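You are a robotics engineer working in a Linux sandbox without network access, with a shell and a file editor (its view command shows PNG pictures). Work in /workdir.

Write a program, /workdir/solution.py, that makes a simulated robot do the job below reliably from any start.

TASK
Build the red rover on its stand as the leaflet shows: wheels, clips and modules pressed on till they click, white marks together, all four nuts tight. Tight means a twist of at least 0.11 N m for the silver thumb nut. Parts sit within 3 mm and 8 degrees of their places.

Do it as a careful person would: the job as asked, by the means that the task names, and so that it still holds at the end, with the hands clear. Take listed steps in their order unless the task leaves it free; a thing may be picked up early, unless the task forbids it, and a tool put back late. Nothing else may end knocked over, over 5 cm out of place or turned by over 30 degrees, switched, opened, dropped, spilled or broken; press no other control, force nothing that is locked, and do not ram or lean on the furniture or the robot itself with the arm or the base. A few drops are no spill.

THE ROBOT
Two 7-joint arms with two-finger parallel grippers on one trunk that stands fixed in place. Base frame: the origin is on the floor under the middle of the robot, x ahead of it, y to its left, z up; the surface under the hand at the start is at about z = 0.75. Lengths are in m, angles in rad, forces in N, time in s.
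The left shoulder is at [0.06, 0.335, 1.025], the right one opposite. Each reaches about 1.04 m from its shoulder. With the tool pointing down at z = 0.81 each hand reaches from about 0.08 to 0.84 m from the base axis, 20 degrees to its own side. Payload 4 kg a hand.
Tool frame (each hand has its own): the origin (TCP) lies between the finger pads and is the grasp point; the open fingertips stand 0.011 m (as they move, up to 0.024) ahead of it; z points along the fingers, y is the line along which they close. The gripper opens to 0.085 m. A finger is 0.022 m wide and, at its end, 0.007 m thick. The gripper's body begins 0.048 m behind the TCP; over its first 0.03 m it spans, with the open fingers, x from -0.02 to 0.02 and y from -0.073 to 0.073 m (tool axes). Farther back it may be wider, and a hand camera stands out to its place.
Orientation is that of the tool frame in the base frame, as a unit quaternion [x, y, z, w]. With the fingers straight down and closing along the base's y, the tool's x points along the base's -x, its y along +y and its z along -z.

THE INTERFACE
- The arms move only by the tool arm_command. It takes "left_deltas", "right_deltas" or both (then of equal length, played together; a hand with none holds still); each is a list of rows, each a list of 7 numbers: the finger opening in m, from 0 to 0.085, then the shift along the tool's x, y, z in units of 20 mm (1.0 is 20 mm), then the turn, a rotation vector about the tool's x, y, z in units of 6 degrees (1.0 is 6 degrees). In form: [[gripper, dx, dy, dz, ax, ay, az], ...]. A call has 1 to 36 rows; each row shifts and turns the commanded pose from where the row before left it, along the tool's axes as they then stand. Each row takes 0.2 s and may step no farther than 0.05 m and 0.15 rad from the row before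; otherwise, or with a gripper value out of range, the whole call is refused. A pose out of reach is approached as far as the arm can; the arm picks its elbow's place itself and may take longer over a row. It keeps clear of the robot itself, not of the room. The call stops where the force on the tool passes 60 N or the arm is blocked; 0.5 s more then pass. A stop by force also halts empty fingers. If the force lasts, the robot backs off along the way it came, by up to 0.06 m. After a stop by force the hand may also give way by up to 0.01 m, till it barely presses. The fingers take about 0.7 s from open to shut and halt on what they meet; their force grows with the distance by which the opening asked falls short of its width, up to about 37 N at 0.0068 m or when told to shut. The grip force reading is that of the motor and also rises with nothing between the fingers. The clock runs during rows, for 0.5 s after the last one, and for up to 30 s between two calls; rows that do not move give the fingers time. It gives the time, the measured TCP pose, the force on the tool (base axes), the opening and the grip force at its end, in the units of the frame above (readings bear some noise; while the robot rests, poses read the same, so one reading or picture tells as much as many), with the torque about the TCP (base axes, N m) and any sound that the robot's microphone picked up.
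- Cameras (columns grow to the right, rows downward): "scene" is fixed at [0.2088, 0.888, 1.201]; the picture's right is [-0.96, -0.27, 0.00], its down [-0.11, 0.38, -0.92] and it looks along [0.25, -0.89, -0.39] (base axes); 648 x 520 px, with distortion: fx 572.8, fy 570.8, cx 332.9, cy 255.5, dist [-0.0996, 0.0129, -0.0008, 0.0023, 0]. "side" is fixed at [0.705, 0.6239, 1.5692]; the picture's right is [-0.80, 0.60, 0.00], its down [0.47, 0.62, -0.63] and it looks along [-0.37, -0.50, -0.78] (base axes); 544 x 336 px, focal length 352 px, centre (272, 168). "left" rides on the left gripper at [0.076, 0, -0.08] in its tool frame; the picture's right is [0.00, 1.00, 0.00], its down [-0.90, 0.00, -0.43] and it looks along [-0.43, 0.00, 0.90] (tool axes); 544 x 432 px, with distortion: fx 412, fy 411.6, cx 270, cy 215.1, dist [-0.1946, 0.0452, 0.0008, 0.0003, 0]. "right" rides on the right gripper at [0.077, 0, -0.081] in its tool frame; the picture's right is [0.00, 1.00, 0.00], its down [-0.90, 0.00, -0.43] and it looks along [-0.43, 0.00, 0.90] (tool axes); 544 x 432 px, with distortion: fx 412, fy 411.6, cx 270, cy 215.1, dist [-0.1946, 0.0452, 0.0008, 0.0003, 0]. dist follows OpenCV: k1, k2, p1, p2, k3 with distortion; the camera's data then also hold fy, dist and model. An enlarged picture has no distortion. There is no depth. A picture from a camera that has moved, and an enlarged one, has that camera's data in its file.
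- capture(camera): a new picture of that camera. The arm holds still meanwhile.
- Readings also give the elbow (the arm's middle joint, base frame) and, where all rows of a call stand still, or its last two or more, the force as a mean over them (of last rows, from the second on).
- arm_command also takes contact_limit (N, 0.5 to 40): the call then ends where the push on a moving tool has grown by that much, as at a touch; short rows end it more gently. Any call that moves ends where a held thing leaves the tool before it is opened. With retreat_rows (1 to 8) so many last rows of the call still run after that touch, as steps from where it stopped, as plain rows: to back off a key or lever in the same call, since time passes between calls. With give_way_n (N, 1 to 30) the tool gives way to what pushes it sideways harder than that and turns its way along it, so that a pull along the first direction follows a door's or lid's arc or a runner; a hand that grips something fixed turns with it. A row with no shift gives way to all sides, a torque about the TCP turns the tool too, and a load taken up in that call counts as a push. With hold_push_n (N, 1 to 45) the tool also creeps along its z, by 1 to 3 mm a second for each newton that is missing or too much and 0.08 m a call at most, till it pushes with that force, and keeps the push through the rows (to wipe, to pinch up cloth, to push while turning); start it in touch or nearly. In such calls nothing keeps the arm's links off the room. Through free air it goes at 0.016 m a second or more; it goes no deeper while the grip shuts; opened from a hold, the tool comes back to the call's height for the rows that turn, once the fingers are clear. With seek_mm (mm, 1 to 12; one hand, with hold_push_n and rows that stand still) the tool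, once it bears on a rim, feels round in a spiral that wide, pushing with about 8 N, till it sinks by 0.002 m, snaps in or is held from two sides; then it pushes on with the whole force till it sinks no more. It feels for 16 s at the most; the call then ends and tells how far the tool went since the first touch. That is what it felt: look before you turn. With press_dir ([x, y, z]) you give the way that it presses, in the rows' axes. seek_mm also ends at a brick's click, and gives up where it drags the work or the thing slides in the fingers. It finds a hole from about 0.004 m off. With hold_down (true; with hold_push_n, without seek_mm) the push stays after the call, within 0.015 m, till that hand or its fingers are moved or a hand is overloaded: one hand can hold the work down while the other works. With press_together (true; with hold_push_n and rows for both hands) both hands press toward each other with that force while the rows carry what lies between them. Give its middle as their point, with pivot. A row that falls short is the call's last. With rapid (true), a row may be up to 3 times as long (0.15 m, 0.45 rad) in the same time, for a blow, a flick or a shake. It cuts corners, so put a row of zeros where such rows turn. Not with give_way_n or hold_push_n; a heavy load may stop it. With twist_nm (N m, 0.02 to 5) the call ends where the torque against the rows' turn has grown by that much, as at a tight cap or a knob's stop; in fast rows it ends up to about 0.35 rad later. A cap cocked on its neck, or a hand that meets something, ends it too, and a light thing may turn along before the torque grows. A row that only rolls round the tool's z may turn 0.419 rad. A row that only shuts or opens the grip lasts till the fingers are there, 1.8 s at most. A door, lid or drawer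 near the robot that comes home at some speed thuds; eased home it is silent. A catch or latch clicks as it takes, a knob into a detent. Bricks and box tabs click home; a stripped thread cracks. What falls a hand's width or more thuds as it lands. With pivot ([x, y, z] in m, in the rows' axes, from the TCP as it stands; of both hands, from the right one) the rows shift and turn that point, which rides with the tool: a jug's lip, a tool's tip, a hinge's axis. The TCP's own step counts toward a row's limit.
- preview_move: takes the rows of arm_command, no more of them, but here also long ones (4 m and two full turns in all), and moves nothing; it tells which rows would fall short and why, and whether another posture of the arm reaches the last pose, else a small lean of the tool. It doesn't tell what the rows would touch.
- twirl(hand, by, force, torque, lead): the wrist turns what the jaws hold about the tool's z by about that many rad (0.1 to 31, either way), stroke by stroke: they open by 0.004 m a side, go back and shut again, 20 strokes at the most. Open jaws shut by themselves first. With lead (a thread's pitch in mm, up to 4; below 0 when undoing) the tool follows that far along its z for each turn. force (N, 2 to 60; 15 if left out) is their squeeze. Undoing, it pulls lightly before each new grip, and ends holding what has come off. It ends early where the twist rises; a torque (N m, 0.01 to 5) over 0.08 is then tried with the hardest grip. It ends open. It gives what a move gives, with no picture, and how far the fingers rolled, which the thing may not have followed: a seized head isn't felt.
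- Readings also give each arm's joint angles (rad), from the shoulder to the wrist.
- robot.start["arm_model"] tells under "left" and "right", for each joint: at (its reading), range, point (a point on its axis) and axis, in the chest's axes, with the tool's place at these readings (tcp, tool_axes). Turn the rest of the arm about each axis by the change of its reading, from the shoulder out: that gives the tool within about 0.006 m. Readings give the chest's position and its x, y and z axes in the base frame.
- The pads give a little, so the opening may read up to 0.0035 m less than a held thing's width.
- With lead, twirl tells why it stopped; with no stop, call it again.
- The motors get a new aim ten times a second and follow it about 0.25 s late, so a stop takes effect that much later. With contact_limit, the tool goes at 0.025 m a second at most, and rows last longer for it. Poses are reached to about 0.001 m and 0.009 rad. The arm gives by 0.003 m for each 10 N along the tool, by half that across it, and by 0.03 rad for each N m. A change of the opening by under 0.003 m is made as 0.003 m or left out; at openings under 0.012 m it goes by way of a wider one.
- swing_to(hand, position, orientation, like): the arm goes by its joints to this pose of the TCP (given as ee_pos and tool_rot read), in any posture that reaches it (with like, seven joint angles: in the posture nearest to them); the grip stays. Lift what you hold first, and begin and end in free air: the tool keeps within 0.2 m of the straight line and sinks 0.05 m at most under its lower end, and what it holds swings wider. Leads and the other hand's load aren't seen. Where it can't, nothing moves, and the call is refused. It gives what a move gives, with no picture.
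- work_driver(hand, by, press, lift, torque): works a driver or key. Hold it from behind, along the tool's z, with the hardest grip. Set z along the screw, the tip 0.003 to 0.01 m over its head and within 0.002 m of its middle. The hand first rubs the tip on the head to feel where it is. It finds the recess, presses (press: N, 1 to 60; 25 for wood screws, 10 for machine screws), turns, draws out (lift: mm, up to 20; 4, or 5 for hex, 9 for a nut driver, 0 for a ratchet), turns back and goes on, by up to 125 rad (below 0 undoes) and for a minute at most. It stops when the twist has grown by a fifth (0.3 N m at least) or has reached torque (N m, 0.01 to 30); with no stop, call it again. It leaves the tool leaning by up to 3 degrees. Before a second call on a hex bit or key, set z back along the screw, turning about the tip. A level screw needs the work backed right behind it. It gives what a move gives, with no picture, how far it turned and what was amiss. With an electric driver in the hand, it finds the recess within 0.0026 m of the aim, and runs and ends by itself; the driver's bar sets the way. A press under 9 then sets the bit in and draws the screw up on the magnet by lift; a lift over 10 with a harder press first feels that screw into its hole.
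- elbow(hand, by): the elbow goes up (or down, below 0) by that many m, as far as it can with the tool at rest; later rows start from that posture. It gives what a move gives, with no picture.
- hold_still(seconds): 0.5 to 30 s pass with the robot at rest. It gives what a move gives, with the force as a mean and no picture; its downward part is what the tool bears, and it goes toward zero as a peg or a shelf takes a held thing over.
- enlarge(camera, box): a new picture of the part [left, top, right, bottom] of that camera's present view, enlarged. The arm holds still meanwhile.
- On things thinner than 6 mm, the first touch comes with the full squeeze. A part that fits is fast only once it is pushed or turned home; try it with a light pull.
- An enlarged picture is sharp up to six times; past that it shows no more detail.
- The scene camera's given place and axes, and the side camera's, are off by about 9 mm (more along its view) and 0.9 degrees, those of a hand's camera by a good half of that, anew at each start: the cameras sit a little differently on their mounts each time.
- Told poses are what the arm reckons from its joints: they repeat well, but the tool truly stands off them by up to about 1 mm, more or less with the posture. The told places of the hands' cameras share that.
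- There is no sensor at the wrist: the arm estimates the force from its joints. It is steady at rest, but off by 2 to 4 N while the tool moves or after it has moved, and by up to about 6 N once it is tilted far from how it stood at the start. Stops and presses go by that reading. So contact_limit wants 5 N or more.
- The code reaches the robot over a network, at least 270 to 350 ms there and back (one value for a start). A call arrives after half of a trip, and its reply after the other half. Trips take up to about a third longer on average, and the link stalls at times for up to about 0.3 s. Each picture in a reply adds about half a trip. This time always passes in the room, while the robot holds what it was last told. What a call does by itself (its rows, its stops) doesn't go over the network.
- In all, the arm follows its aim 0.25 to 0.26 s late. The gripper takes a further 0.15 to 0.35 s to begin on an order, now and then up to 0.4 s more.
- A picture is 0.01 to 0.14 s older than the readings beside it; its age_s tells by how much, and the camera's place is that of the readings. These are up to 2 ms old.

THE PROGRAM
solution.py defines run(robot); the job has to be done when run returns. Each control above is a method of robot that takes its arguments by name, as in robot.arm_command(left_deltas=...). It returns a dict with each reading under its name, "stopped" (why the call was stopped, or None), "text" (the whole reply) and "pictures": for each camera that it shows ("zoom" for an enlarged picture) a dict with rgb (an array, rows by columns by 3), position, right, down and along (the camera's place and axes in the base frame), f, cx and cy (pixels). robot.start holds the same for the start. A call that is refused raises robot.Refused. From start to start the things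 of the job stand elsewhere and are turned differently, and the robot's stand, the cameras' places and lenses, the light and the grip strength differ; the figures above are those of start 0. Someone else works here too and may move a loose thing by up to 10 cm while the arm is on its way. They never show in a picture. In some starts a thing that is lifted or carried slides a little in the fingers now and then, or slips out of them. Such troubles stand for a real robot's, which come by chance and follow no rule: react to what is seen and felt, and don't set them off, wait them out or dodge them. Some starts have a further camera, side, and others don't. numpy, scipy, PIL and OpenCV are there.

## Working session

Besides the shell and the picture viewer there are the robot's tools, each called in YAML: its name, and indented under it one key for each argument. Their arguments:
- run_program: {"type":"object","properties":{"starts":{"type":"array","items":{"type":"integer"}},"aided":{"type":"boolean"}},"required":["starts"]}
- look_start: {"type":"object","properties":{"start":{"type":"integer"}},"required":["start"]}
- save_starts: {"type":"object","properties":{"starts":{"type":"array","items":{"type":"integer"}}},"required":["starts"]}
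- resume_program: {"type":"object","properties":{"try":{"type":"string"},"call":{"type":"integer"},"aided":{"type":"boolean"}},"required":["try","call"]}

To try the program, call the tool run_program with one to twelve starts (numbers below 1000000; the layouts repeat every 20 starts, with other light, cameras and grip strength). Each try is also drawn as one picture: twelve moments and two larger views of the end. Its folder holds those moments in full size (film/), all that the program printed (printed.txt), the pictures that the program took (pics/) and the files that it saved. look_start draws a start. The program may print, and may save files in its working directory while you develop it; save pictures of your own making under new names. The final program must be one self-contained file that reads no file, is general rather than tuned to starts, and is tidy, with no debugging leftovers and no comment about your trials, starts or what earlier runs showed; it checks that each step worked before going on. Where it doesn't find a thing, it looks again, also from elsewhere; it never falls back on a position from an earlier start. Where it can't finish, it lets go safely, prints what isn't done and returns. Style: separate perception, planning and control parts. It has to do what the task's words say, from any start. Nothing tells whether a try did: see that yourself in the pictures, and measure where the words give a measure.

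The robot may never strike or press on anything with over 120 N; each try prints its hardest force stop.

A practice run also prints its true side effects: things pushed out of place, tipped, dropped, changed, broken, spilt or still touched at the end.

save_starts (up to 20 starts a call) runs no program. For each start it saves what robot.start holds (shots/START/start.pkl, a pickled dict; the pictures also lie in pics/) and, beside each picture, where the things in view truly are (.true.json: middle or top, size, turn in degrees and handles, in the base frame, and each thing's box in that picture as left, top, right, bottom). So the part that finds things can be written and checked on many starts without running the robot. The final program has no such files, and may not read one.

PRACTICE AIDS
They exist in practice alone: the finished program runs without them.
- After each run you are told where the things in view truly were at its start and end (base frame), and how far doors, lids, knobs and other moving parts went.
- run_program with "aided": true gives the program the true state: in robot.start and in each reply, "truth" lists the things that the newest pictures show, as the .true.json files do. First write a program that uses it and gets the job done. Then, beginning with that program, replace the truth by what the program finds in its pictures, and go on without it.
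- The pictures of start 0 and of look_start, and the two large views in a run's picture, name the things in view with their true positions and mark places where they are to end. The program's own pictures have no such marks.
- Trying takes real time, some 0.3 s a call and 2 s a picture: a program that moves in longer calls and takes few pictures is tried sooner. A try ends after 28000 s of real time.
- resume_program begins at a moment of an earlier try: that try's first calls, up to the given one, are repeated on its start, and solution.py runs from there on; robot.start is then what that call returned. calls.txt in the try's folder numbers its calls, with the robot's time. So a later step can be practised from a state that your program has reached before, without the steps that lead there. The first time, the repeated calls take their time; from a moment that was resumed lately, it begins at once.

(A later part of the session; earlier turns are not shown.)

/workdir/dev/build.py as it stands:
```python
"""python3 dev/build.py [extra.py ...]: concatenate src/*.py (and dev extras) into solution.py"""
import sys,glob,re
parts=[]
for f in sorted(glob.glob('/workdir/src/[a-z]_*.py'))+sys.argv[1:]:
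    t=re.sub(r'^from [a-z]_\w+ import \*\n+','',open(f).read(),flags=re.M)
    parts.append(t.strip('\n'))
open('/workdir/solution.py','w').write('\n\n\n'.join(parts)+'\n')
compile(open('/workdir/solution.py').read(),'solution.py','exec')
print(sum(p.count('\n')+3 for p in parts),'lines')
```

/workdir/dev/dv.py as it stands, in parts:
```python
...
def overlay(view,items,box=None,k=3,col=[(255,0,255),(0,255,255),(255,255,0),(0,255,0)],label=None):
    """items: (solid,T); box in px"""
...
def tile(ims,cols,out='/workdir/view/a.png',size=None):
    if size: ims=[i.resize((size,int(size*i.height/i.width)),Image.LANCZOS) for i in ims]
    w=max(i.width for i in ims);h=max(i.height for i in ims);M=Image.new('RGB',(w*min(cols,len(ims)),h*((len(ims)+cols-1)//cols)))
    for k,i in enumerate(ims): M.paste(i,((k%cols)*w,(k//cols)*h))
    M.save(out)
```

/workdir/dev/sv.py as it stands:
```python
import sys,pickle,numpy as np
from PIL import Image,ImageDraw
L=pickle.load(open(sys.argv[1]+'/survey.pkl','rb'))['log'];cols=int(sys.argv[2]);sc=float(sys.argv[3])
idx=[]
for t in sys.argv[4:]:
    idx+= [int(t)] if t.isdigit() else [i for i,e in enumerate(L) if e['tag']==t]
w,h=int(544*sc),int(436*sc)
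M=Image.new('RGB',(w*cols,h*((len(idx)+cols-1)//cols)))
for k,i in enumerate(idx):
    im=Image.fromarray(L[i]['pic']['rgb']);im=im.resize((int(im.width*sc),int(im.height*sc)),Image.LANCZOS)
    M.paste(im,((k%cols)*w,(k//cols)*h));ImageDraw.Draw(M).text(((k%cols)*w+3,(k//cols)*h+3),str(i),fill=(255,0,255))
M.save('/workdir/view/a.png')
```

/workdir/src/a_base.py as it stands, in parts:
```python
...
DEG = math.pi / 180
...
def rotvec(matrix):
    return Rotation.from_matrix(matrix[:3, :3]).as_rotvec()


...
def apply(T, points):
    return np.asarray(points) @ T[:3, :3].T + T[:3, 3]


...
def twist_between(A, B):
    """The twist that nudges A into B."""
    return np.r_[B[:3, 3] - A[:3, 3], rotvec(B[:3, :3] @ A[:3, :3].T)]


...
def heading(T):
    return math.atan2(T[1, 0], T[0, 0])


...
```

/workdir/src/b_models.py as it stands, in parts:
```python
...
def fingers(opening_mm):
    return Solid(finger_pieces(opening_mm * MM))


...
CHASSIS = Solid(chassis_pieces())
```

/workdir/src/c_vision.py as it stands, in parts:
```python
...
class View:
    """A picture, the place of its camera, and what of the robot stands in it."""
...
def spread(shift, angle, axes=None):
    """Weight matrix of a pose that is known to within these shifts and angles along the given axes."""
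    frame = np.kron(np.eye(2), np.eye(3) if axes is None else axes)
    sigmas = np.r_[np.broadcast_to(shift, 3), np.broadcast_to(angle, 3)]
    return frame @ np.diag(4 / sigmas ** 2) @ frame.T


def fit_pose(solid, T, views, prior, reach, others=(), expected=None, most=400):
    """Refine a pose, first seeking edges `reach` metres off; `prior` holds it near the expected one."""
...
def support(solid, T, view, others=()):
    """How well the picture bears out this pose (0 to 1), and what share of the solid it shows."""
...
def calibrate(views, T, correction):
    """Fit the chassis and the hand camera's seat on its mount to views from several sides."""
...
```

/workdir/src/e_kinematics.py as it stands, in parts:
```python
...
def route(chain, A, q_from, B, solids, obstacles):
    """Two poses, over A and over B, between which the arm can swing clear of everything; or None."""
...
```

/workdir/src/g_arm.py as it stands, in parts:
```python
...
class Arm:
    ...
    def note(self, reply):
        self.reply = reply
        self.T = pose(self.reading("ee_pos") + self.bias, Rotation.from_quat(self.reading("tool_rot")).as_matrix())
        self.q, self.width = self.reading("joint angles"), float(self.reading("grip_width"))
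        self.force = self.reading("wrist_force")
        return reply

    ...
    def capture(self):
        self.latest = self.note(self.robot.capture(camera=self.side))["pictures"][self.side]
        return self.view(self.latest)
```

run_program:
  starts: [0,4]

```text
start 0: the program crashed; ended at 10 s after 3 calls; force stops 0; side effects: none; picture: runs/008_start0/film.png
truly, at the start (base frame, m): gear motor middle [0.303, 0.011, 0.77], turned 82.0 degrees; gear motor middle [0.539, 0.11, 0.775], turned -70.0 degrees; rover battery middle [0.465, 0.185, 0.766], turned 180.0 degrees; deck spacer middle [0.505, 0.408, 0.771], turned -57.0 degrees; deck spacer middle [0.396, 0.436, 0.771], turned -84.0 degrees; deck spacer middle [0.469, 0.256, 0.776], turned 40.0 degrees; deck spacer middle [0.478, 0.294, 0.776], turned 83.0 degrees; rover deck middle [0.557, -0.402, 0.777], turned 80.0 degrees; drive wheel middle [0.384, -0.17, 0.766], turned -70.0 degrees; drive wheel middle [0.441, 0.11, 0.766], turned 32.0 degrees; motor clip middle [0.317, -0.204, 0.766], turned -105.0 degrees; motor clip middle [0.316, -0.07, 0.766], turned -104.0 degrees; silver thumb nut middle [0.635, 0.33, 0.757], turned -138.0 degrees; silver thumb nut middle [0.496, 0.359, 0.762], turned -88.0 degrees; silver thumb nut middle [0.661, 0.243, 0.757], turned 122.0 degrees; silver thumb nut middle [0.359, 0.296, 0.762], turned -14.0 degrees
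truly, at the end (base frame, m): gear motor middle [0.303, 0.011, 0.77], turned 82.0 degrees; gear motor middle [0.539, 0.11, 0.775], turned -70.0 degrees; rover battery middle [0.465, 0.185, 0.766], turned 180.0 degrees; deck spacer middle [0.505, 0.408, 0.771], turned -57.0 degrees; deck spacer middle [0.396, 0.436, 0.771], turned -84.0 degrees; deck spacer middle [0.469, 0.256, 0.776], turned 40.0 degrees; deck spacer middle [0.478, 0.294, 0.776], turned 83.0 degrees; rover deck middle [0.557, -0.402, 0.777], turned 80.0 degrees; drive wheel middle [0.384, -0.17, 0.766], turned -70.0 degrees; drive wheel middle [0.441, 0.11, 0.766], turned 32.0 degrees; motor clip middle [0.317, -0.204, 0.766], turned -105.0 degrees; motor clip middle [0.316, -0.07, 0.766], turned -104.0 degrees; silver thumb nut middle [0.635, 0.33, 0.757], turned -138.0 degrees; silver thumb nut middle [0.496, 0.359, 0.762], turned -88.0 degrees; silver thumb nut middle [0.661, 0.243, 0.757], turned 122.0 degrees; silver thumb nut middle [0.359, 0.296, 0.762], turned -14.0 degrees
Traceback (most recent call last):
  File "solution.py", line 923, in run
    v=look(a,c,.32,yaw,sl,'chassis')
  File "solution.py", line 916, in look
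    T0=a.T;v=a.capture();LOG.append(dict(tag=tag,hand=a.side,T0=T0,G=G,T=a.T,q=a.q,w=a.width,pic=a.latest));return v
             ~~~~~~~~~^^
  File "solution.py", line 874, in capture
    self.latest = self.note(self.robot.capture(camera=self.side))["pictures"][self.side]
                  ~~~~~~~~~^^^^^^^^^^^^^^^^^^^^^^^^^^^^^^^^^^^^^^
  File "solution.py", line 836, in note
    self.T = pose(self.reading("ee_pos") + self.bias, Rotation.from_quat(self.reading("tool_rot")).as_matrix())
                  ~~~~~~~~~~~~^^^^^^^^^^
  File "solution.py", line 842, in reading
    return np.array(self.reply[f"{self.side}_{name}"])
                    ~~~~~~~~~~^^^^^^^^^^^^^^^^^^^^^^^
KeyError: 'right_ee_pos'

start 4: the program crashed; ended at 4 s after 2 calls; force stops 0; side effects: none; picture: runs/008_start4/film.png
truly, at the start (base frame, m): gear motor middle [0.487, -0.122, 0.775], turned -123.0 degrees; gear motor middle [0.437, 0.134, 0.775], turned -93.0 degrees; rover battery middle [0.321, 0.247, 0.766], turned -148.0 degrees; deck spacer middle [0.413, 0.278, 0.776], turned -13.0 degrees; deck spacer middle [0.455, 0.482, 0.771], turned -23.0 degrees; deck spacer middle [0.512, 0.429, 0.776], turned 58.0 degrees; deck spacer middle [0.605, 0.342, 0.771], turned 98.0 degrees; rover deck middle [0.433, -0.407, 0.773], turned 137.0 degrees; drive wheel middle [0.34, -0.13, 0.766], turned -90.0 degrees; drive wheel middle [0.504, 0.236, 0.766], turned -149.0 degrees; motor clip middle [0.273, -0.023, 0.766], turned 99.0 degrees; motor clip middle [0.426, 0.204, 0.761], turned 129.0 degrees; silver thumb nut middle [0.325, 0.378, 0.762], turned -165.0 degrees; silver thumb nut middle [0.28, 0.458, 0.757], turned 174.0 degrees; silver thumb nut middle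 [0.408, 0.418, 0.762], turned -154.0 degrees; silver thumb nut middle [0.521, 0.329, 0.762], turned -68.0 degrees
truly, at the end (base frame, m): gear motor middle [0.487, -0.122, 0.775], turned -123.0 degrees; gear motor middle [0.437, 0.134, 0.775], turned -93.0 degrees; rover battery middle [0.321, 0.247, 0.766], turned -148.0 degrees; deck spacer middle [0.413, 0.278, 0.776], turned -13.0 degrees; deck spacer middle [0.455, 0.482, 0.771], turned -23.0 degrees; deck spacer middle [0.512, 0.429, 0.776], turned 58.0 degrees; deck spacer middle [0.605, 0.342, 0.771], turned 98.0 degrees; rover deck middle [0.433, -0.407, 0.773], turned 137.0 degrees; drive wheel middle [0.34, -0.13, 0.766], turned -90.0 degrees; drive wheel middle [0.504, 0.236, 0.766], turned -149.0 degrees; motor clip middle [0.273, -0.023, 0.766], turned 99.0 degrees; motor clip middle [0.426, 0.204, 0.761], turned 129.0 degrees; silver thumb nut middle [0.325, 0.378, 0.762], turned -165.0 degrees; silver thumb nut middle [0.28, 0.458, 0.757], turned 174.0 degrees; silver thumb nut middle [0.408, 0.418, 0.762], turned -154.0 degrees; silver thumb nut middle [0.521, 0.329, 0.762], turned -68.0 degrees
Traceback (most recent call last):
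  File "solution.py", line 923, in run
    v=look(a,c,.32,yaw,sl,'chassis')
  File "solution.py", line 916, in look
    T0=a.T;v=a.capture();LOG.append(dict(tag=tag,hand=a.side,T0=T0,G=G,T=a.T,q=a.q,w=a.width,pic=a.latest));return v
             ~~~~~~~~~^^
  File "solution.py", line 874, in capture
    self.latest = self.note(self.robot.capture(camera=self.side))["pictures"][self.side]
                  ~~~~~~~~~^^^^^^^^^^^^^^^^^^^^^^^^^^^^^^^^^^^^^^
  File "solution.py", line 836, in note
    self.T = pose(self.reading("ee_pos") + self.bias, Rotation.from_quat(self.reading("tool_rot")).as_matrix())
                  ~~~~~~~~~~~~^^^^^^^^^^
  File "solution.py", line 842, in reading
    return np.array(self.reply[f"{self.side}_{name}"])
                    ~~~~~~~~~~^^^^^^^^^^^^^^^^^^^^^^^
KeyError: 'right_ee_pos'
```

```bash
cd /workdir; export OMP_NUM_THREADS=1
python3 - <<'E'
p='/workdir/src/g_arm.py';t=open(p).read()
t=t.replace('''self.note(self.robot.capture(camera=self.side))''','''self.robot.capture(camera=self.side)''')
open(p,'w').write(t)
p='/workdir/dev/x1.py';t=open(p).read()
t=t.replace("T0=a.T;v=a.capture();","T0=a.T;v=a.capture();a.note(robot.hold_still(seconds=.5));")
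open(p,'w').write(t)
E
python3 dev/build.py dev/x1.py
```

```text
934 lines
```

run_program:
  starts: [0,4]

```text
start 0: the program ran to its end; ended at 186 s after 66 calls; force stops 0; side effects: none; picture: runs/009_start0/film.png
truly, at the start (base frame, m): gear motor middle [0.303, 0.011, 0.77], turned 82.0 degrees; gear motor middle [0.539, 0.11, 0.775], turned -70.0 degrees; rover battery middle [0.465, 0.185, 0.766], turned 180.0 degrees; deck spacer middle [0.505, 0.408, 0.771], turned -57.0 degrees; deck spacer middle [0.396, 0.436, 0.771], turned -84.0 degrees; deck spacer middle [0.469, 0.256, 0.776], turned 40.0 degrees; deck spacer middle [0.478, 0.294, 0.776], turned 83.0 degrees; rover deck middle [0.557, -0.402, 0.777], turned 80.0 degrees; drive wheel middle [0.384, -0.17, 0.766], turned -70.0 degrees; drive wheel middle [0.441, 0.11, 0.766], turned 32.0 degrees; motor clip middle [0.317, -0.204, 0.766], turned -105.0 degrees; motor clip middle [0.316, -0.07, 0.766], turned -104.0 degrees; silver thumb nut middle [0.635, 0.33, 0.757], turned -138.0 degrees; silver thumb nut middle [0.496, 0.359, 0.762], turned -88.0 degrees; silver thumb nut middle [0.661, 0.243, 0.757], turned 122.0 degrees; silver thumb nut middle [0.359, 0.296, 0.762], turned -14.0 degrees
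truly, at the end (base frame, m): gear motor middle [0.303, 0.011, 0.77], turned 82.0 degrees; gear motor middle [0.539, 0.11, 0.775], turned -70.0 degrees; rover battery middle [0.465, 0.185, 0.766], turned 180.0 degrees; deck spacer middle [0.505, 0.408, 0.771], turned -57.0 degrees; deck spacer middle [0.396, 0.436, 0.771], turned -84.0 degrees; deck spacer middle [0.469, 0.256, 0.776], turned 40.0 degrees; deck spacer middle [0.478, 0.294, 0.776], turned 83.0 degrees; rover deck middle [0.557, -0.402, 0.777], turned 80.0 degrees; drive wheel middle [0.384, -0.17, 0.766], turned -70.0 degrees; drive wheel middle [0.441, 0.11, 0.766], turned 32.0 degrees; motor clip middle [0.317, -0.204, 0.766], turned -105.0 degrees; motor clip middle [0.316, -0.07, 0.766], turned -104.0 degrees; silver thumb nut middle [0.635, 0.33, 0.757], turned -138.0 degrees; silver thumb nut middle [0.496, 0.359, 0.762], turned -88.0 degrees; silver thumb nut middle [0.661, 0.243, 0.757], turned 122.0 degrees; silver thumb nut middle [0.359, 0.296, 0.762], turned -14.0 degrees
right [ 0.46   -0.0321  0.7804] -179.83 [-0.001  -0.0012 -0.0057] [0.68, 0.63, 0.71, 0.61]
left [ 0.4589 -0.0303  0.7817] 179.53 [ 0.0037 -0.0008 -0.0151] [0.57, 0.66, 0.49, 0.62]

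start 4: the program ran to its end; ended at 189 s after 66 calls; force stops 0; side effects: none; picture: runs/009_start4/film.png
truly, at the start (base frame, m): gear motor middle [0.487, -0.122, 0.775], turned -123.0 degrees; gear motor middle [0.437, 0.134, 0.775], turned -93.0 degrees; rover battery middle [0.321, 0.247, 0.766], turned -148.0 degrees; deck spacer middle [0.413, 0.278, 0.776], turned -13.0 degrees; deck spacer middle [0.455, 0.482, 0.771], turned -23.0 degrees; deck spacer middle [0.512, 0.429, 0.776], turned 58.0 degrees; deck spacer middle [0.605, 0.342, 0.771], turned 98.0 degrees; rover deck middle [0.433, -0.407, 0.773], turned 137.0 degrees; drive wheel middle [0.34, -0.13, 0.766], turned -90.0 degrees; drive wheel middle [0.504, 0.236, 0.766], turned -149.0 degrees; motor clip middle [0.273, -0.023, 0.766], turned 99.0 degrees; motor clip middle [0.426, 0.204, 0.761], turned 129.0 degrees; silver thumb nut middle [0.325, 0.378, 0.762], turned -165.0 degrees; silver thumb nut middle [0.28, 0.458, 0.757], turned 174.0 degrees; silver thumb nut middle [0.408, 0.418, 0.762], turned -154.0 degrees; silver thumb nut middle [0.521, 0.329, 0.762], turned -68.0 degrees
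truly, at the end (base frame, m): gear motor middle [0.487, -0.122, 0.775], turned -123.0 degrees; gear motor middle [0.437, 0.134, 0.775], turned -93.0 degrees; rover battery middle [0.321, 0.247, 0.766], turned -148.0 degrees; deck spacer middle [0.413, 0.278, 0.776], turned -13.0 degrees; deck spacer middle [0.455, 0.482, 0.771], turned -23.0 degrees; deck spacer middle [0.512, 0.429, 0.776], turned 58.0 degrees; deck spacer middle [0.605, 0.342, 0.771], turned 98.0 degrees; rover deck middle [0.433, -0.407, 0.773], turned 137.0 degrees; drive wheel middle [0.34, -0.13, 0.766], turned -90.0 degrees; drive wheel middle [0.504, 0.236, 0.766], turned -149.0 degrees; motor clip middle [0.273, -0.023, 0.766], turned 99.0 degrees; motor clip middle [0.426, 0.204, 0.761], turned 129.0 degrees; silver thumb nut middle [0.325, 0.378, 0.762], turned -165.0 degrees; silver thumb nut middle [0.28, 0.458, 0.757], turned 174.0 degrees; silver thumb nut middle [0.408, 0.418, 0.762], turned -154.0 degrees; silver thumb nut middle [0.521, 0.329, 0.762], turned -68.0 degrees
right [0.4116 0.0205 0.7806] -179.83 [-0.0004  0.0068  0.0019] [0.66, 0.64, 0.69, 0.58]
left [0.4112 0.0191 0.7803] -179.83 [-0.0043 -0.0014  0.0003] [0.64, 0.71, 0.67, 0.68]
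```

```bash
cd /workdir/dev; export OMP_NUM_THREADS=1; cat > t7.py <<'E'
from dv import *
for run in sys.argv[1:]:
    D=pickle.load(open(f'/workdir/runs/{run}/survey.pkl','rb'));L=D['log']
    for h in('right','left'):
        E=[e for e in L if e['hand']==h]
        print(h,'settle',np.array([twist_between(e['T0'],e['T']) for e in E]).std(0)*1e3,'err',np.array([twist_between(e['G'],e['T']) for e in E]).std(0)*1e3)
        off=np.array([e['pic']['position']-apply(e['T'],[.0768,0,-.0815]) for e in E])*1e3;print('  off',off.mean(0),off.std(0))
        off=np.array([e['pic']['position']-apply(e['G'],[.0768,0,-.0815]) for e in E])*1e3;print('  offG',off.mean(0),off.std(0))
        E=[e for e in E if e['tag']=='chassis']
        vs=[View(e['pic'],blockers=[(fingers(85),e['T'])]) for e in E]
        T,c=D['cal'][h]
        for it in range(2):
            T,c=calibrate(vs,T,c);print('  ',T[:3,3]*1e3,heading(T)/DEG,c[:3,3]*1e3,rotvec(c))
        for v in vs:
            F=fit_pose(CHASSIS,T,[v],spread(.01,.05),.003);print('     ',twist_between(T,F)*1e3,support(CHASSIS,T,v)[0].__round__(2),support(CHASSIS,F,v)[0].__round__(2))
E
python3 t7.py 009_start0 009_start4
```

```text
right settle [0.167 0.214 0.16  1.192 1.054 3.19 ] err [0.292 0.24  0.2   1.549 1.361 3.174]
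  off [-0.152 -1.26  -0.182] [0.158 0.171 0.19 ]
  offG [-0.238 -1.259 -0.278] [0.249 0.468 0.348]
   [459.959 -32.064 780.386] -179.81585572121224 [-1.069 -1.173 -5.719] [-0.003  0.009 -0.006]
   [459.957 -32.063 780.396] -179.82411347978152 [-1.031 -1.182 -5.72 ] [-0.003  0.008 -0.006]
      [ 0.247 -0.204 -0.54  -2.152 -3.148  0.747] 0.68 0.69
      [ 0.084  0.23   0.562  1.783 -0.916 -0.342] 0.62 0.64
      [-0.145  0.111 -0.645 -0.707  3.428 -0.188] 0.71 0.72
      [-0.15  -0.112  0.108 -1.919  0.452  0.429] 0.61 0.62
left settle [0.154 0.346 0.308 0.847 1.524 1.32 ] err [0.281 0.225 0.269 2.159 2.823 4.016]
  off [-0.013 -0.337 -0.343] [0.417 0.493 0.241]
  offG [ 0.05  -0.569 -0.438] [0.467 0.447 0.304]
   [458.948 -30.331 781.7  ] 179.53340953185173 [  3.701  -0.796 -15.127] [-0.006  0.003 -0.004]
   [458.946 -30.33  781.684] 179.52465790425575 [  3.748  -0.84  -15.109] [-0.006  0.003 -0.004]
      [-0.233  0.013  0.152  1.424 -0.092 -1.736] 0.57 0.59
      [ 0.29   0.105 -0.41  -1.456 -1.327  1.01 ] 0.66 0.67
      [ 0.207 -0.112 -0.083  4.667  1.841  0.261] 0.49 0.49
      [-0.011 -0.08   0.042 -2.025  2.554 -0.915] 0.63 0.63
right settle [0.177 0.193 0.178 1.473 2.906 2.395] err [0.116 0.293 0.23  2.012 2.696 1.838]
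  off [ 1.139  0.604 -0.186] [0.182 0.244 0.172]
  offG [ 1.079  0.57  -0.106] [0.284 0.559 0.258]
   [411.6    20.475 780.596] -179.82769443820573 [-0.356  6.793  1.851] [ 0.001 -0.001  0.001]
   [411.6    20.479 780.583] -179.81718472407124 [-0.445  6.767  1.865] [ 0.001 -0.001  0.001]
      [ 0.181 -0.206 -0.076 -0.105 -4.205 -0.243] 0.66 0.68
      [ 0.047  0.224  0.221  4.714 -1.526  0.051] 0.64 0.65
      [-0.01   0.132 -0.617 -1.214  1.097 -0.062] 0.69 0.71
      [-0.234 -0.314  0.343 -0.42  -0.296  1.217] 0.58 0.58
left settle [0.119 0.253 0.156 0.823 0.841 1.41 ] err [0.171 0.199 0.267 2.159 2.981 2.165]
  off [0.245 0.198 0.807] [0.127 0.152 0.154]
  offG [0.168 0.115 0.541] [0.409 0.317 0.25 ]
   [411.162  19.105 780.324] -179.82254664398468 [-4.298 -1.417  0.344] [ 0.004  0.015 -0.006]
   [411.162  19.105 780.322] -179.82412095154524 [-4.295 -1.426  0.349] [ 0.004  0.015 -0.006]
      [ 0.107  0.796  0.72   0.719 -0.493 -0.432] 0.64 0.69
      [-0.195 -0.153 -0.025 -4.854 -4.997  0.691] 0.71 0.73
      [-0.09   0.033 -1.05   0.989  3.524  0.412] 0.67 0.69
      [-0.077 -0.157  0.18  -6.068  1.115 -0.365] 0.68 0.67
```

run_program:
  starts: [1,2,3,5,6,7,8,9,10]

```text
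start 1: the program ran to its end; ended at 183 s after 66 calls; force stops 0; side effects: none; picture: runs/010_start1/film.png
truly, at the start (base frame, m): gear motor middle [0.545, -0.195, 0.775], turned -17.0 degrees; gear motor middle [0.546, 0.126, 0.775], turned 2.0 degrees; rover battery middle [0.465, 0.185, 0.766], turned 180.0 degrees; deck spacer middle [0.394, 0.252, 0.776], turned -180.0 degrees; deck spacer middle [0.377, 0.3, 0.776], turned -19.0 degrees; deck spacer middle [0.347, 0.363, 0.776], turned -79.0 degrees; deck spacer middle [0.489, 0.246, 0.776], turned -144.0 degrees; rover deck middle [0.421, -0.413, 0.777], turned -77.0 degrees; drive wheel middle [0.365, -0.148, 0.766], turned 174.0 degrees; drive wheel middle [0.423, 0.103, 0.766], turned 17.0 degrees; motor clip middle [0.391, -0.269, 0.761], turned 14.0 degrees; motor clip middle [0.566, 0.2, 0.761], turned 25.0 degrees; silver thumb nut middle [0.521, 0.361, 0.762], turned -43.0 degrees; silver thumb nut middle [0.577, 0.351, 0.762], turned -173.0 degrees; silver thumb nut middle [0.64, 0.271, 0.757], turned 47.0 degrees; silver thumb nut middle [0.405, 0.423, 0.757], turned 90.0 degrees
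truly, at the end (base frame, m): gear motor middle [0.545, -0.195, 0.775], turned -17.0 degrees; gear motor middle [0.546, 0.126, 0.775], turned 2.0 degrees; rover battery middle [0.465, 0.185, 0.766], turned 180.0 degrees; deck spacer middle [0.394, 0.252, 0.776], turned -180.0 degrees; deck spacer middle [0.377, 0.3, 0.776], turned -19.0 degrees; deck spacer middle [0.347, 0.363, 0.776], turned -79.0 degrees; deck spacer middle [0.489, 0.246, 0.776], turned -144.0 degrees; rover deck middle [0.421, -0.413, 0.777], turned -77.0 degrees; drive wheel middle [0.365, -0.148, 0.766], turned 174.0 degrees; drive wheel middle [0.423, 0.103, 0.766], turned 17.0 degrees; motor clip middle [0.391, -0.269, 0.761], turned 14.0 degrees; motor clip middle [0.566, 0.2, 0.761], turned 25.0 degrees; silver thumb nut middle [0.521, 0.361, 0.762], turned -43.0 degrees; silver thumb nut middle [0.577, 0.351, 0.762], turned -173.0 degrees; silver thumb nut middle [0.64, 0.271, 0.757], turned 47.0 degrees; silver thumb nut middle [0.405, 0.423, 0.757], turned 90.0 degrees
right [ 0.4592 -0.0315  0.7554] -178.93 [ 0.0002 -0.0149  0.0145] [0.69, 0.65, 0.69, 0.15]
left [ 0.4594 -0.0302  0.7587] 178.86 [ 0.0092 -0.0072  0.0221] [0.19, 0.68, 0.67, 0.63]

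start 2: the program ran to its end; ended at 185 s after 67 calls; force stops 0; side effects: none; picture: runs/010_start2/film.png
truly, at the start (base frame, m): gear motor middle [0.545, -0.242, 0.775], turned -90.0 degrees; gear motor middle [0.522, 0.079, 0.775], turned -19.0 degrees; rover battery middle [0.522, 0.167, 0.766], turned -78.0 degrees; deck spacer middle [0.341, 0.248, 0.776], turned -179.0 degrees; deck spacer middle [0.367, 0.214, 0.776], turned 13.0 degrees; deck spacer middle [0.455, 0.358, 0.771], turned -55.0 degrees; deck spacer middle [0.427, 0.205, 0.776], turned -55.0 degrees; rover deck middle [0.388, -0.428, 0.779], turned 1.0 degrees; drive wheel middle [0.375, -0.238, 0.766], turned -147.0 degrees; drive wheel middle [0.42, 0.07, 0.766], turned -13.0 degrees; motor clip middle [0.476, -0.195, 0.761], turned -82.0 degrees; motor clip middle [0.579, 0.005, 0.761], turned -171.0 degrees; silver thumb nut middle [0.699, 0.179, 0.757], turned -97.0 degrees; silver thumb nut middle [0.46, 0.402, 0.757], turned -149.0 degrees; silver thumb nut middle [0.327, 0.357, 0.757], turned -161.0 degrees; silver thumb nut middle [0.439, 0.246, 0.762], turned 39.0 degrees
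truly, at the end (base frame, m): gear motor middle [0.545, -0.242, 0.775], turned -90.0 degrees; gear motor middle [0.522, 0.079, 0.775], turned -19.0 degrees; rover battery middle [0.522, 0.167, 0.766], turned -78.0 degrees; deck spacer middle [0.341, 0.248, 0.776], turned -179.0 degrees; deck spacer middle [0.367, 0.214, 0.776], turned 13.0 degrees; deck spacer middle [0.455, 0.358, 0.771], turned -55.0 degrees; deck spacer middle [0.427, 0.205, 0.776], turned -55.0 degrees; rover deck middle [0.388, -0.428, 0.779], turned 1.0 degrees; drive wheel middle [0.375, -0.238, 0.766], turned -147.0 degrees; drive wheel middle [0.42, 0.07, 0.766], turned -13.0 degrees; motor clip middle [0.476, -0.195, 0.761], turned -82.0 degrees; motor clip middle [0.579, 0.005, 0.761], turned -171.0 degrees; silver thumb nut middle [0.699, 0.179, 0.757], turned -97.0 degrees; silver thumb nut middle [0.46, 0.402, 0.757], turned -149.0 degrees; silver thumb nut middle [0.327, 0.357, 0.757], turned -161.0 degrees; silver thumb nut middle [0.439, 0.246, 0.762], turned 39.0 degrees
right [ 0.46   -0.0787  0.7801] -179.95 [-0.004   0.006   0.0006] [0.72, 0.67, 0.72, 0.62]
left [ 0.4597 -0.0803  0.7812] -179.89 [-0.0004  0.0018 -0.0048] [0.62, 0.69, 0.66, 0.67]

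start 3: the program ran to its end; ended at 189 s after 66 calls; force stops 0; side effects: none; picture: runs/010_start3/film.png
truly, at the start (base frame, m): gear motor middle [0.546, -0.21, 0.775], turned 35.0 degrees; gear motor middle [0.562, 0.111, 0.775], turned 9.0 degrees; rover battery middle [0.537, 0.216, 0.766], turned -74.0 degrees; deck spacer middle [0.607, 0.385, 0.771], turned 62.0 degrees; deck spacer middle [0.667, 0.29, 0.771], turned -21.0 degrees; deck spacer middle [0.709, 0.23, 0.771], turned 145.0 degrees; deck spacer middle [0.35, 0.424, 0.771], turned 79.0 degrees; rover deck middle [0.486, -0.431, 0.775], turned 153.0 degrees; drive wheel middle [0.39, -0.18, 0.766], turned -90.0 degrees; drive wheel middle [0.415, 0.134, 0.766], turned 2.0 degrees; motor clip middle [0.318, 0.059, 0.766], turned -70.0 degrees; motor clip middle [0.498, 0.127, 0.761], turned 121.0 degrees; silver thumb nut middle [0.458, 0.347, 0.762], turned 116.0 degrees; silver thumb nut middle [0.53, 0.37, 0.762], turned -127.0 degrees; silver thumb nut middle [0.483, 0.296, 0.762], turned -170.0 degrees; silver thumb nut middle [0.442, 0.247, 0.762], turned -41.0 degrees
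truly, at the end (base frame, m): gear motor middle [0.546, -0.21, 0.775], turned 35.0 degrees; gear motor middle [0.562, 0.111, 0.775], turned 9.0 degrees; rover battery middle [0.537, 0.216, 0.766], turned -74.0 degrees; deck spacer middle [0.607, 0.385, 0.771], turned 62.0 degrees; deck spacer middle [0.667, 0.29, 0.771], turned -21.0 degrees; deck spacer middle [0.709, 0.23, 0.771], turned 145.0 degrees; deck spacer middle [0.35, 0.424, 0.771], turned 79.0 degrees; rover deck middle [0.486, -0.431, 0.775], turned 153.0 degrees; drive wheel middle [0.39, -0.18, 0.766], turned -90.0 degrees; drive wheel middle [0.415, 0.134, 0.766], turned 2.0 degrees; motor clip middle [0.318, 0.059, 0.766], turned -70.0 degrees; motor clip middle [0.498, 0.127, 0.761], turned 121.0 degrees; silver thumb nut middle [0.458, 0.347, 0.762], turned 116.0 degrees; silver thumb nut middle [0.53, 0.37, 0.762], turned -127.0 degrees; silver thumb nut middle [0.483, 0.296, 0.762], turned -170.0 degrees; silver thumb nut middle [0.442, 0.247, 0.762], turned -41.0 degrees
right [ 0.4589 -0.0293  0.7801] 179.91 [-0.0011 -0.0017 -0.0068] [0.72, 0.68, 0.74, 0.66]
left [ 0.4594 -0.0313  0.7809] -179.71 [0.0022 0.0032 0.0043] [0.6, 0.67, 0.7, 0.67]

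start 5: the program ran to its end; ended at 182 s after 66 calls; force stops 0; side effects: none; picture: runs/010_start5/film.png
truly, at the start (base frame, m): gear motor middle [0.645, -0.292, 0.775], turned -90.0 degrees; gear motor middle [0.633, -0.002, 0.775], turned -30.0 degrees; rover battery middle [0.565, 0.085, 0.766], turned 180.0 degrees; deck spacer middle [0.435, 0.134, 0.776], turned -44.0 degrees; deck spacer middle [0.632, 0.251, 0.776], turned 115.0 degrees; deck spacer middle [0.56, 0.278, 0.776], turned 117.0 degrees; deck spacer middle [0.412, 0.266, 0.771], turned -137.0 degrees; rover deck middle [0.607, -0.548, 0.773], turned 21.0 degrees; drive wheel middle [0.49, -0.28, 0.766], turned -90.0 degrees; drive wheel middle [0.49, 0.02, 0.766], turned -90.0 degrees; motor clip middle [0.576, -0.377, 0.761], turned 82.0 degrees; motor clip middle [0.439, -0.22, 0.761], turned 96.0 degrees; silver thumb nut middle [0.776, 0.135, 0.757], turned -171.0 degrees; silver thumb nut middle [0.683, 0.135, 0.762], turned 115.0 degrees; silver thumb nut middle [0.624, 0.131, 0.762], turned 58.0 degrees; silver thumb nut middle [0.66, 0.305, 0.757], turned -172.0 degrees
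truly, at the end (base frame, m): gear motor middle [0.645, -0.292, 0.775], turned -90.0 degrees; gear motor middle [0.633, -0.002, 0.775], turned -30.0 degrees; rover battery middle [0.565, 0.085, 0.766], turned 180.0 degrees; deck spacer middle [0.435, 0.134, 0.776], turned -44.0 degrees; deck spacer middle [0.632, 0.251, 0.776], turned 115.0 degrees; deck spacer middle [0.56, 0.278, 0.776], turned 117.0 degrees; deck spacer middle [0.412, 0.266, 0.771], turned -137.0 degrees; rover deck middle [0.607, -0.548, 0.773], turned 21.0 degrees; drive wheel middle [0.49, -0.28, 0.766], turned -90.0 degrees; drive wheel middle [0.49, 0.02, 0.766], turned -90.0 degrees; motor clip middle [0.576, -0.377, 0.761], turned 82.0 degrees; motor clip middle [0.439, -0.22, 0.761], turned 96.0 degrees; silver thumb nut middle [0.776, 0.135, 0.757], turned -171.0 degrees; silver thumb nut middle [0.683, 0.135, 0.762], turned 115.0 degrees; silver thumb nut middle [0.624, 0.131, 0.762], turned 58.0 degrees; silver thumb nut middle [0.66, 0.305, 0.757], turned -172.0 degrees
right [ 0.5603 -0.1293  0.7733] -179.43 [-0.0044 -0.0054 -0.0032] [0.67, 0.63, 0.64, 0.27]
left [ 0.5598 -0.1302  0.7811] -179.95 [ 0.0007  0.0013 -0.0001] [0.62, 0.68, 0.67, 0.69]

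start 6: the program ran to its end; ended at 186 s after 67 calls; force stops 0; side effects: none; picture: runs/010_start6/film.png
truly, at the start (base frame, m): gear motor middle [0.506, -0.317, 0.775], turned 100.0 degrees; gear motor middle [0.424, 0.144, 0.775], turned 180.0 degrees; rover battery middle [0.252, 0.337, 0.761], turned 85.0 degrees; deck spacer middle [0.493, 0.321, 0.776], turned 76.0 degrees; deck spacer middle [0.303, 0.236, 0.776], turned 48.0 degrees; deck spacer middle [0.363, 0.359, 0.771], turned 51.0 degrees; deck spacer middle [0.418, 0.215, 0.776], turned 146.0 degrees; rover deck middle [0.439, -0.473, 0.776], turned 12.0 degrees; drive wheel middle [0.34, -0.23, 0.766], turned -90.0 degrees; drive wheel middle [0.319, 0.04, 0.766], turned -50.0 degrees; motor clip middle [0.252, -0.091, 0.756], turned 114.0 degrees; motor clip middle [0.497, 0.011, 0.761], turned -152.0 degrees; silver thumb nut middle [0.424, 0.278, 0.762], turned 42.0 degrees; silver thumb nut middle [0.652, 0.224, 0.757], turned -125.0 degrees; silver thumb nut middle [0.452, 0.396, 0.757], turned -125.0 degrees; silver thumb nut middle [0.561, 0.271, 0.757], turned -49.0 degrees
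truly, at the end (base frame, m): gear motor middle [0.506, -0.317, 0.775], turned 100.0 degrees; gear motor middle [0.424, 0.144, 0.775], turned 180.0 degrees; rover battery middle [0.252, 0.337, 0.761], turned 85.0 degrees; deck spacer middle [0.493, 0.321, 0.776], turned 76.0 degrees; deck spacer middle [0.303, 0.236, 0.776], turned 48.0 degrees; deck spacer middle [0.363, 0.359, 0.771], turned 51.0 degrees; deck spacer middle [0.418, 0.215, 0.776], turned 146.0 degrees; rover deck middle [0.439, -0.473, 0.776], turned 12.0 degrees; drive wheel middle [0.34, -0.23, 0.766], turned -90.0 degrees; drive wheel middle [0.319, 0.04, 0.766], turned -50.0 degrees; motor clip middle [0.252, -0.091, 0.756], turned 114.0 degrees; motor clip middle [0.497, 0.011, 0.761], turned -152.0 degrees; silver thumb nut middle [0.424, 0.278, 0.762], turned 42.0 degrees; silver thumb nut middle [0.652, 0.224, 0.757], turned -125.0 degrees; silver thumb nut middle [0.452, 0.396, 0.757], turned -125.0 degrees; silver thumb nut middle [0.561, 0.271, 0.757], turned -49.0 degrees
right [ 0.4116 -0.0792  0.7797] 179.99 [-0.0034 -0.0016  0.0001] [0.67, 0.66, 0.69, 0.59]
left [ 0.4104 -0.0801  0.781 ] -179.79 [-0.0022 -0.0034  0.003 ] [0.64, 0.7, 0.69, 0.59]

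start 7: the program ran to its end; ended at 180 s after 66 calls; force stops 0; side effects: none; picture: runs/010_start7/film.png
truly, at the start (base frame, m): gear motor middle [0.495, -0.292, 0.775], turned -90.0 degrees; gear motor middle [0.418, 0.073, 0.775], turned -105.0 degrees; rover battery middle [0.486, 0.116, 0.766], turned -177.0 degrees; deck spacer middle [0.281, 0.17, 0.776], turned 92.0 degrees; deck spacer middle [0.502, 0.253, 0.776], turned 151.0 degrees; deck spacer middle [0.527, 0.338, 0.771], turned 174.0 degrees; deck spacer middle [0.375, 0.202, 0.776], turned 107.0 degrees; rover deck middle [0.42, -0.527, 0.775], turned -18.0 degrees; drive wheel middle [0.34, -0.28, 0.766], turned -90.0 degrees; drive wheel middle [0.34, 0.02, 0.766], turned -90.0 degrees; motor clip middle [0.34, -0.337, 0.761], turned 170.0 degrees; motor clip middle [0.431, -0.236, 0.761], turned 88.0 degrees; silver thumb nut middle [0.424, 0.237, 0.762], turned 8.0 degrees; silver thumb nut middle [0.318, 0.185, 0.762], turned -146.0 degrees; silver thumb nut middle [0.426, 0.134, 0.762], turned 102.0 degrees; silver thumb nut middle [0.538, 0.263, 0.762], turned -105.0 degrees
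truly, at the end (base frame, m): gear motor middle [0.495, -0.292, 0.775], turned -90.0 degrees; gear motor middle [0.418, 0.073, 0.775], turned -105.0 degrees; rover battery middle [0.486, 0.116, 0.766], turned -177.0 degrees; deck spacer middle [0.281, 0.17, 0.776], turned 92.0 degrees; deck spacer middle [0.502, 0.253, 0.776], turned 151.0 degrees; deck spacer middle [0.527, 0.338, 0.771], turned 174.0 degrees; deck spacer middle [0.375, 0.202, 0.776], turned 107.0 degrees; rover deck middle [0.42, -0.527, 0.775], turned -18.0 degrees; drive wheel middle [0.34, -0.28, 0.766], turned -90.0 degrees; drive wheel middle [0.34, 0.02, 0.766], turned -90.0 degrees; motor clip middle [0.34, -0.337, 0.761], turned 170.0 degrees; motor clip middle [0.431, -0.236, 0.761], turned 88.0 degrees; silver thumb nut middle [0.424, 0.237, 0.762], turned 8.0 degrees; silver thumb nut middle [0.318, 0.185, 0.762], turned -146.0 degrees; silver thumb nut middle [0.426, 0.134, 0.762], turned 102.0 degrees; silver thumb nut middle [0.538, 0.263, 0.762], turned -105.0 degrees
right [ 0.412  -0.1299  0.7802] -179.86 [-0.0076  0.0016 -0.0044] [0.69, 0.67, 0.7, 0.6]
left [ 0.4107 -0.1301  0.7811] -179.71 [-0.0011  0.      0.0062] [0.61, 0.69, 0.71, 0.7]

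start 8: the program ran to its end; ended at 177 s after 68 calls; force stops 0; side effects: none; picture: runs/010_start8/film.png
truly, at the start (base frame, m): gear motor middle [0.614, -0.325, 0.775], turned 121.0 degrees; gear motor middle [0.61, -0.013, 0.775], turned 85.0 degrees; rover battery middle [0.535, -0.011, 0.766], turned 30.0 degrees; deck spacer middle [0.494, 0.257, 0.771], turned 127.0 degrees; deck spacer middle [0.409, 0.218, 0.776], turned 113.0 degrees; deck spacer middle [0.6, 0.168, 0.776], turned 60.0 degrees; deck spacer middle [0.387, 0.117, 0.776], turned 174.0 degrees; rover deck middle [0.507, -0.554, 0.778], turned 98.0 degrees; drive wheel middle [0.415, -0.331, 0.766], turned 105.0 degrees; drive wheel middle [0.44, -0.03, 0.766], turned -90.0 degrees; motor clip middle [0.627, -0.094, 0.761], turned -104.0 degrees; motor clip middle [0.388, 0.073, 0.761], turned -177.0 degrees; silver thumb nut middle [0.659, 0.13, 0.759], turned -172.0 degrees; silver thumb nut middle [0.361, 0.182, 0.759], turned 123.0 degrees; silver thumb nut middle [0.663, 0.092, 0.757], turned -91.0 degrees; silver thumb nut middle [0.514, 0.172, 0.762], turned 5.0 degrees
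truly, at the end (base frame, m): gear motor middle [0.614, -0.325, 0.775], turned 121.0 degrees; gear motor middle [0.61, -0.013, 0.775], turned 85.0 degrees; rover battery middle [0.535, -0.011, 0.766], turned 30.0 degrees; deck spacer middle [0.494, 0.257, 0.771], turned 127.0 degrees; deck spacer middle [0.409, 0.218, 0.776], turned 113.0 degrees; deck spacer middle [0.6, 0.168, 0.776], turned 60.0 degrees; deck spacer middle [0.387, 0.117, 0.776], turned 174.0 degrees; rover deck middle [0.507, -0.554, 0.778], turned 98.0 degrees; drive wheel middle [0.415, -0.331, 0.766], turned 105.0 degrees; drive wheel middle [0.44, -0.03, 0.766], turned -90.0 degrees; motor clip middle [0.627, -0.094, 0.761], turned -104.0 degrees; motor clip middle [0.388, 0.073, 0.761], turned -177.0 degrees; silver thumb nut middle [0.659, 0.13, 0.759], turned -172.0 degrees; silver thumb nut middle [0.361, 0.182, 0.759], turned 123.0 degrees; silver thumb nut middle [0.663, 0.092, 0.757], turned -91.0 degrees; silver thumb nut middle [0.514, 0.172, 0.762], turned 5.0 degrees
right [ 0.5105 -0.1813  0.7802] -179.96 [ 0.0048 -0.0016 -0.0057] [0.68, 0.67, 0.7, 0.61]
left [ 0.5104 -0.1803  0.7814] 179.94 [ 0.0014 -0.0036 -0.007 ] [0.63, 0.69, 0.73, 0.68]

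start 9: the program ran to its end; ended at 176 s after 66 calls; force stops 0; side effects: none; picture: runs/010_start9/film.png
truly, at the start (base frame, m): gear motor middle [0.509, -0.245, 0.775], turned 119.0 degrees; gear motor middle [0.307, -0.015, 0.775], turned 127.0 degrees; rover battery middle [0.397, 0.097, 0.766], turned 2.0 degrees; deck spacer middle [0.258, 0.29, 0.771], turned -88.0 degrees; deck spacer middle [0.349, 0.14, 0.776], turned 91.0 degrees; deck spacer middle [0.475, 0.218, 0.776], turned 50.0 degrees; deck spacer middle [0.515, 0.235, 0.776], turned 121.0 degrees; rover deck middle [0.368, -0.519, 0.776], turned -92.0 degrees; drive wheel middle [0.34, -0.28, 0.766], turned -90.0 degrees; drive wheel middle [0.394, -0.007, 0.766], turned -38.0 degrees; motor clip middle [0.272, -0.232, 0.766], turned -84.0 degrees; motor clip middle [0.552, -0.038, 0.766], turned -79.0 degrees; silver thumb nut middle [0.324, 0.279, 0.762], turned -36.0 degrees; silver thumb nut middle [0.425, 0.237, 0.762], turned -78.0 degrees; silver thumb nut middle [0.424, 0.277, 0.762], turned 173.0 degrees; silver thumb nut middle [0.657, 0.196, 0.757], turned 76.0 degrees
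truly, at the end (base frame, m): gear motor middle [0.509, -0.245, 0.775], turned 119.0 degrees; gear motor middle [0.307, -0.015, 0.775], turned 127.0 degrees; rover battery middle [0.397, 0.097, 0.766], turned 2.0 degrees; deck spacer middle [0.258, 0.29, 0.771], turned -88.0 degrees; deck spacer middle [0.349, 0.14, 0.776], turned 91.0 degrees; deck spacer middle [0.475, 0.218, 0.776], turned 50.0 degrees; deck spacer middle [0.515, 0.235, 0.776], turned 121.0 degrees; rover deck middle [0.368, -0.519, 0.776], turned -92.0 degrees; drive wheel middle [0.34, -0.28, 0.766], turned -90.0 degrees; drive wheel middle [0.394, -0.007, 0.766], turned -38.0 degrees; motor clip middle [0.272, -0.232, 0.766], turned -84.0 degrees; motor clip middle [0.552, -0.038, 0.766], turned -79.0 degrees; silver thumb nut middle [0.324, 0.279, 0.762], turned -36.0 degrees; silver thumb nut middle [0.425, 0.237, 0.762], turned -78.0 degrees; silver thumb nut middle [0.424, 0.277, 0.762], turned 173.0 degrees; silver thumb nut middle [0.657, 0.196, 0.757], turned 76.0 degrees
right [ 0.4092 -0.1295  0.7812] -179.94 [-0.0062 -0.0017  0.0049] [0.68, 0.68, 0.72, 0.63]
left [ 0.4097 -0.1295  0.7806] 179.88 [ 0.0078  0.0005 -0.0016] [0.6, 0.71, 0.73, 0.7]

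start 10: the program ran to its end; ended at 184 s after 66 calls; force stops 0; side effects: none; picture: runs/010_start10/film.png
truly, at the start (base frame, m): gear motor middle [0.512, -0.182, 0.775], turned -171.0 degrees; gear motor middle [0.518, 0.161, 0.775], turned 64.0 degrees; rover battery middle [0.415, 0.215, 0.766], turned 180.0 degrees; deck spacer middle [0.56, 0.326, 0.771], turned -91.0 degrees; deck spacer middle [0.336, 0.394, 0.776], turned -8.0 degrees; deck spacer middle [0.258, 0.292, 0.771], turned -87.0 degrees; deck spacer middle [0.442, 0.457, 0.771], turned 78.0 degrees; rover deck middle [0.34, -0.365, 0.779], turned 0.0 degrees; drive wheel middle [0.318, -0.119, 0.766], turned 144.0 degrees; drive wheel middle [0.34, 0.15, 0.766], turned -90.0 degrees; motor clip middle [0.35, -0.241, 0.761], turned 86.0 degrees; motor clip middle [0.531, 0.101, 0.761], turned 84.0 degrees; silver thumb nut middle [0.376, 0.455, 0.757], turned 47.0 degrees; silver thumb nut middle [0.616, 0.339, 0.757], turned 75.0 degrees; silver thumb nut middle [0.295, 0.386, 0.762], turned -67.0 degrees; silver thumb nut middle [0.539, 0.266, 0.762], turned 178.0 degrees
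truly, at the end (base frame, m): gear motor middle [0.512, -0.182, 0.775], turned -171.0 degrees; gear motor middle [0.518, 0.161, 0.775], turned 64.0 degrees; rover battery middle [0.415, 0.215, 0.766], turned 180.0 degrees; deck spacer middle [0.56, 0.326, 0.771], turned -91.0 degrees; deck spacer middle [0.336, 0.394, 0.776], turned -8.0 degrees; deck spacer middle [0.258, 0.292, 0.771], turned -87.0 degrees; deck spacer middle [0.442, 0.457, 0.771], turned 78.0 degrees; rover deck middle [0.34, -0.365, 0.779], turned 0.0 degrees; drive wheel middle [0.318, -0.119, 0.766], turned 144.0 degrees; drive wheel middle [0.34, 0.15, 0.766], turned -90.0 degrees; motor clip middle [0.35, -0.241, 0.761], turned 86.0 degrees; motor clip middle [0.531, 0.101, 0.761], turned 84.0 degrees; silver thumb nut middle [0.376, 0.455, 0.757], turned 47.0 degrees; silver thumb nut middle [0.616, 0.339, 0.757], turned 75.0 degrees; silver thumb nut middle [0.295, 0.386, 0.762], turned -67.0 degrees; silver thumb nut middle [0.539, 0.266, 0.762], turned 178.0 degrees
right [0.4102 0.0014 0.7795] -179.82 [-0.002  -0.0021 -0.0076] [0.69, 0.66, 0.7, 0.59]
left [4.101e-01 3.000e-04 7.814e-01] -179.89 [-0.002  -0.0011  0.0015] [0.59, 0.69, 0.65, 0.65]
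```

```bash
cd /workdir/dev; export OMP_NUM_THREADS=1; cat > t8.py <<'E'
from dv import *
ims=[]
for run,h in(('010_start9','right'),('010_start2','left')):
    D=pickle.load(open(f'/workdir/runs/{run}/survey.pkl','rb'));E=[e for e in D['log'] if e['hand']==h]
    m=np.mean([e['pic']['rgb'] for e in E],0);m=(255*(m/255)**.6).astype(np.uint8)
    v=View(dict(E[0]['pic'],rgb=m));print([e['w'] for e in E])
    ims+=[overlay(v,[],(0,270,170,432),4),overlay(v,[],(374,270,544,432),4)]
tile(ims,4,size=480)
E
python3 t8.py
```

```text
[0.0852, 0.0852, 0.0852, 0.0852, 0.0852, 0.0852, 0.0852, 0.0852, 0.0852, 0.0852, 0.0852]
[0.0851, 0.0851, 0.0851, 0.0851, 0.0851, 0.0851, 0.0851, 0.0851, 0.0851, 0.0851]
```

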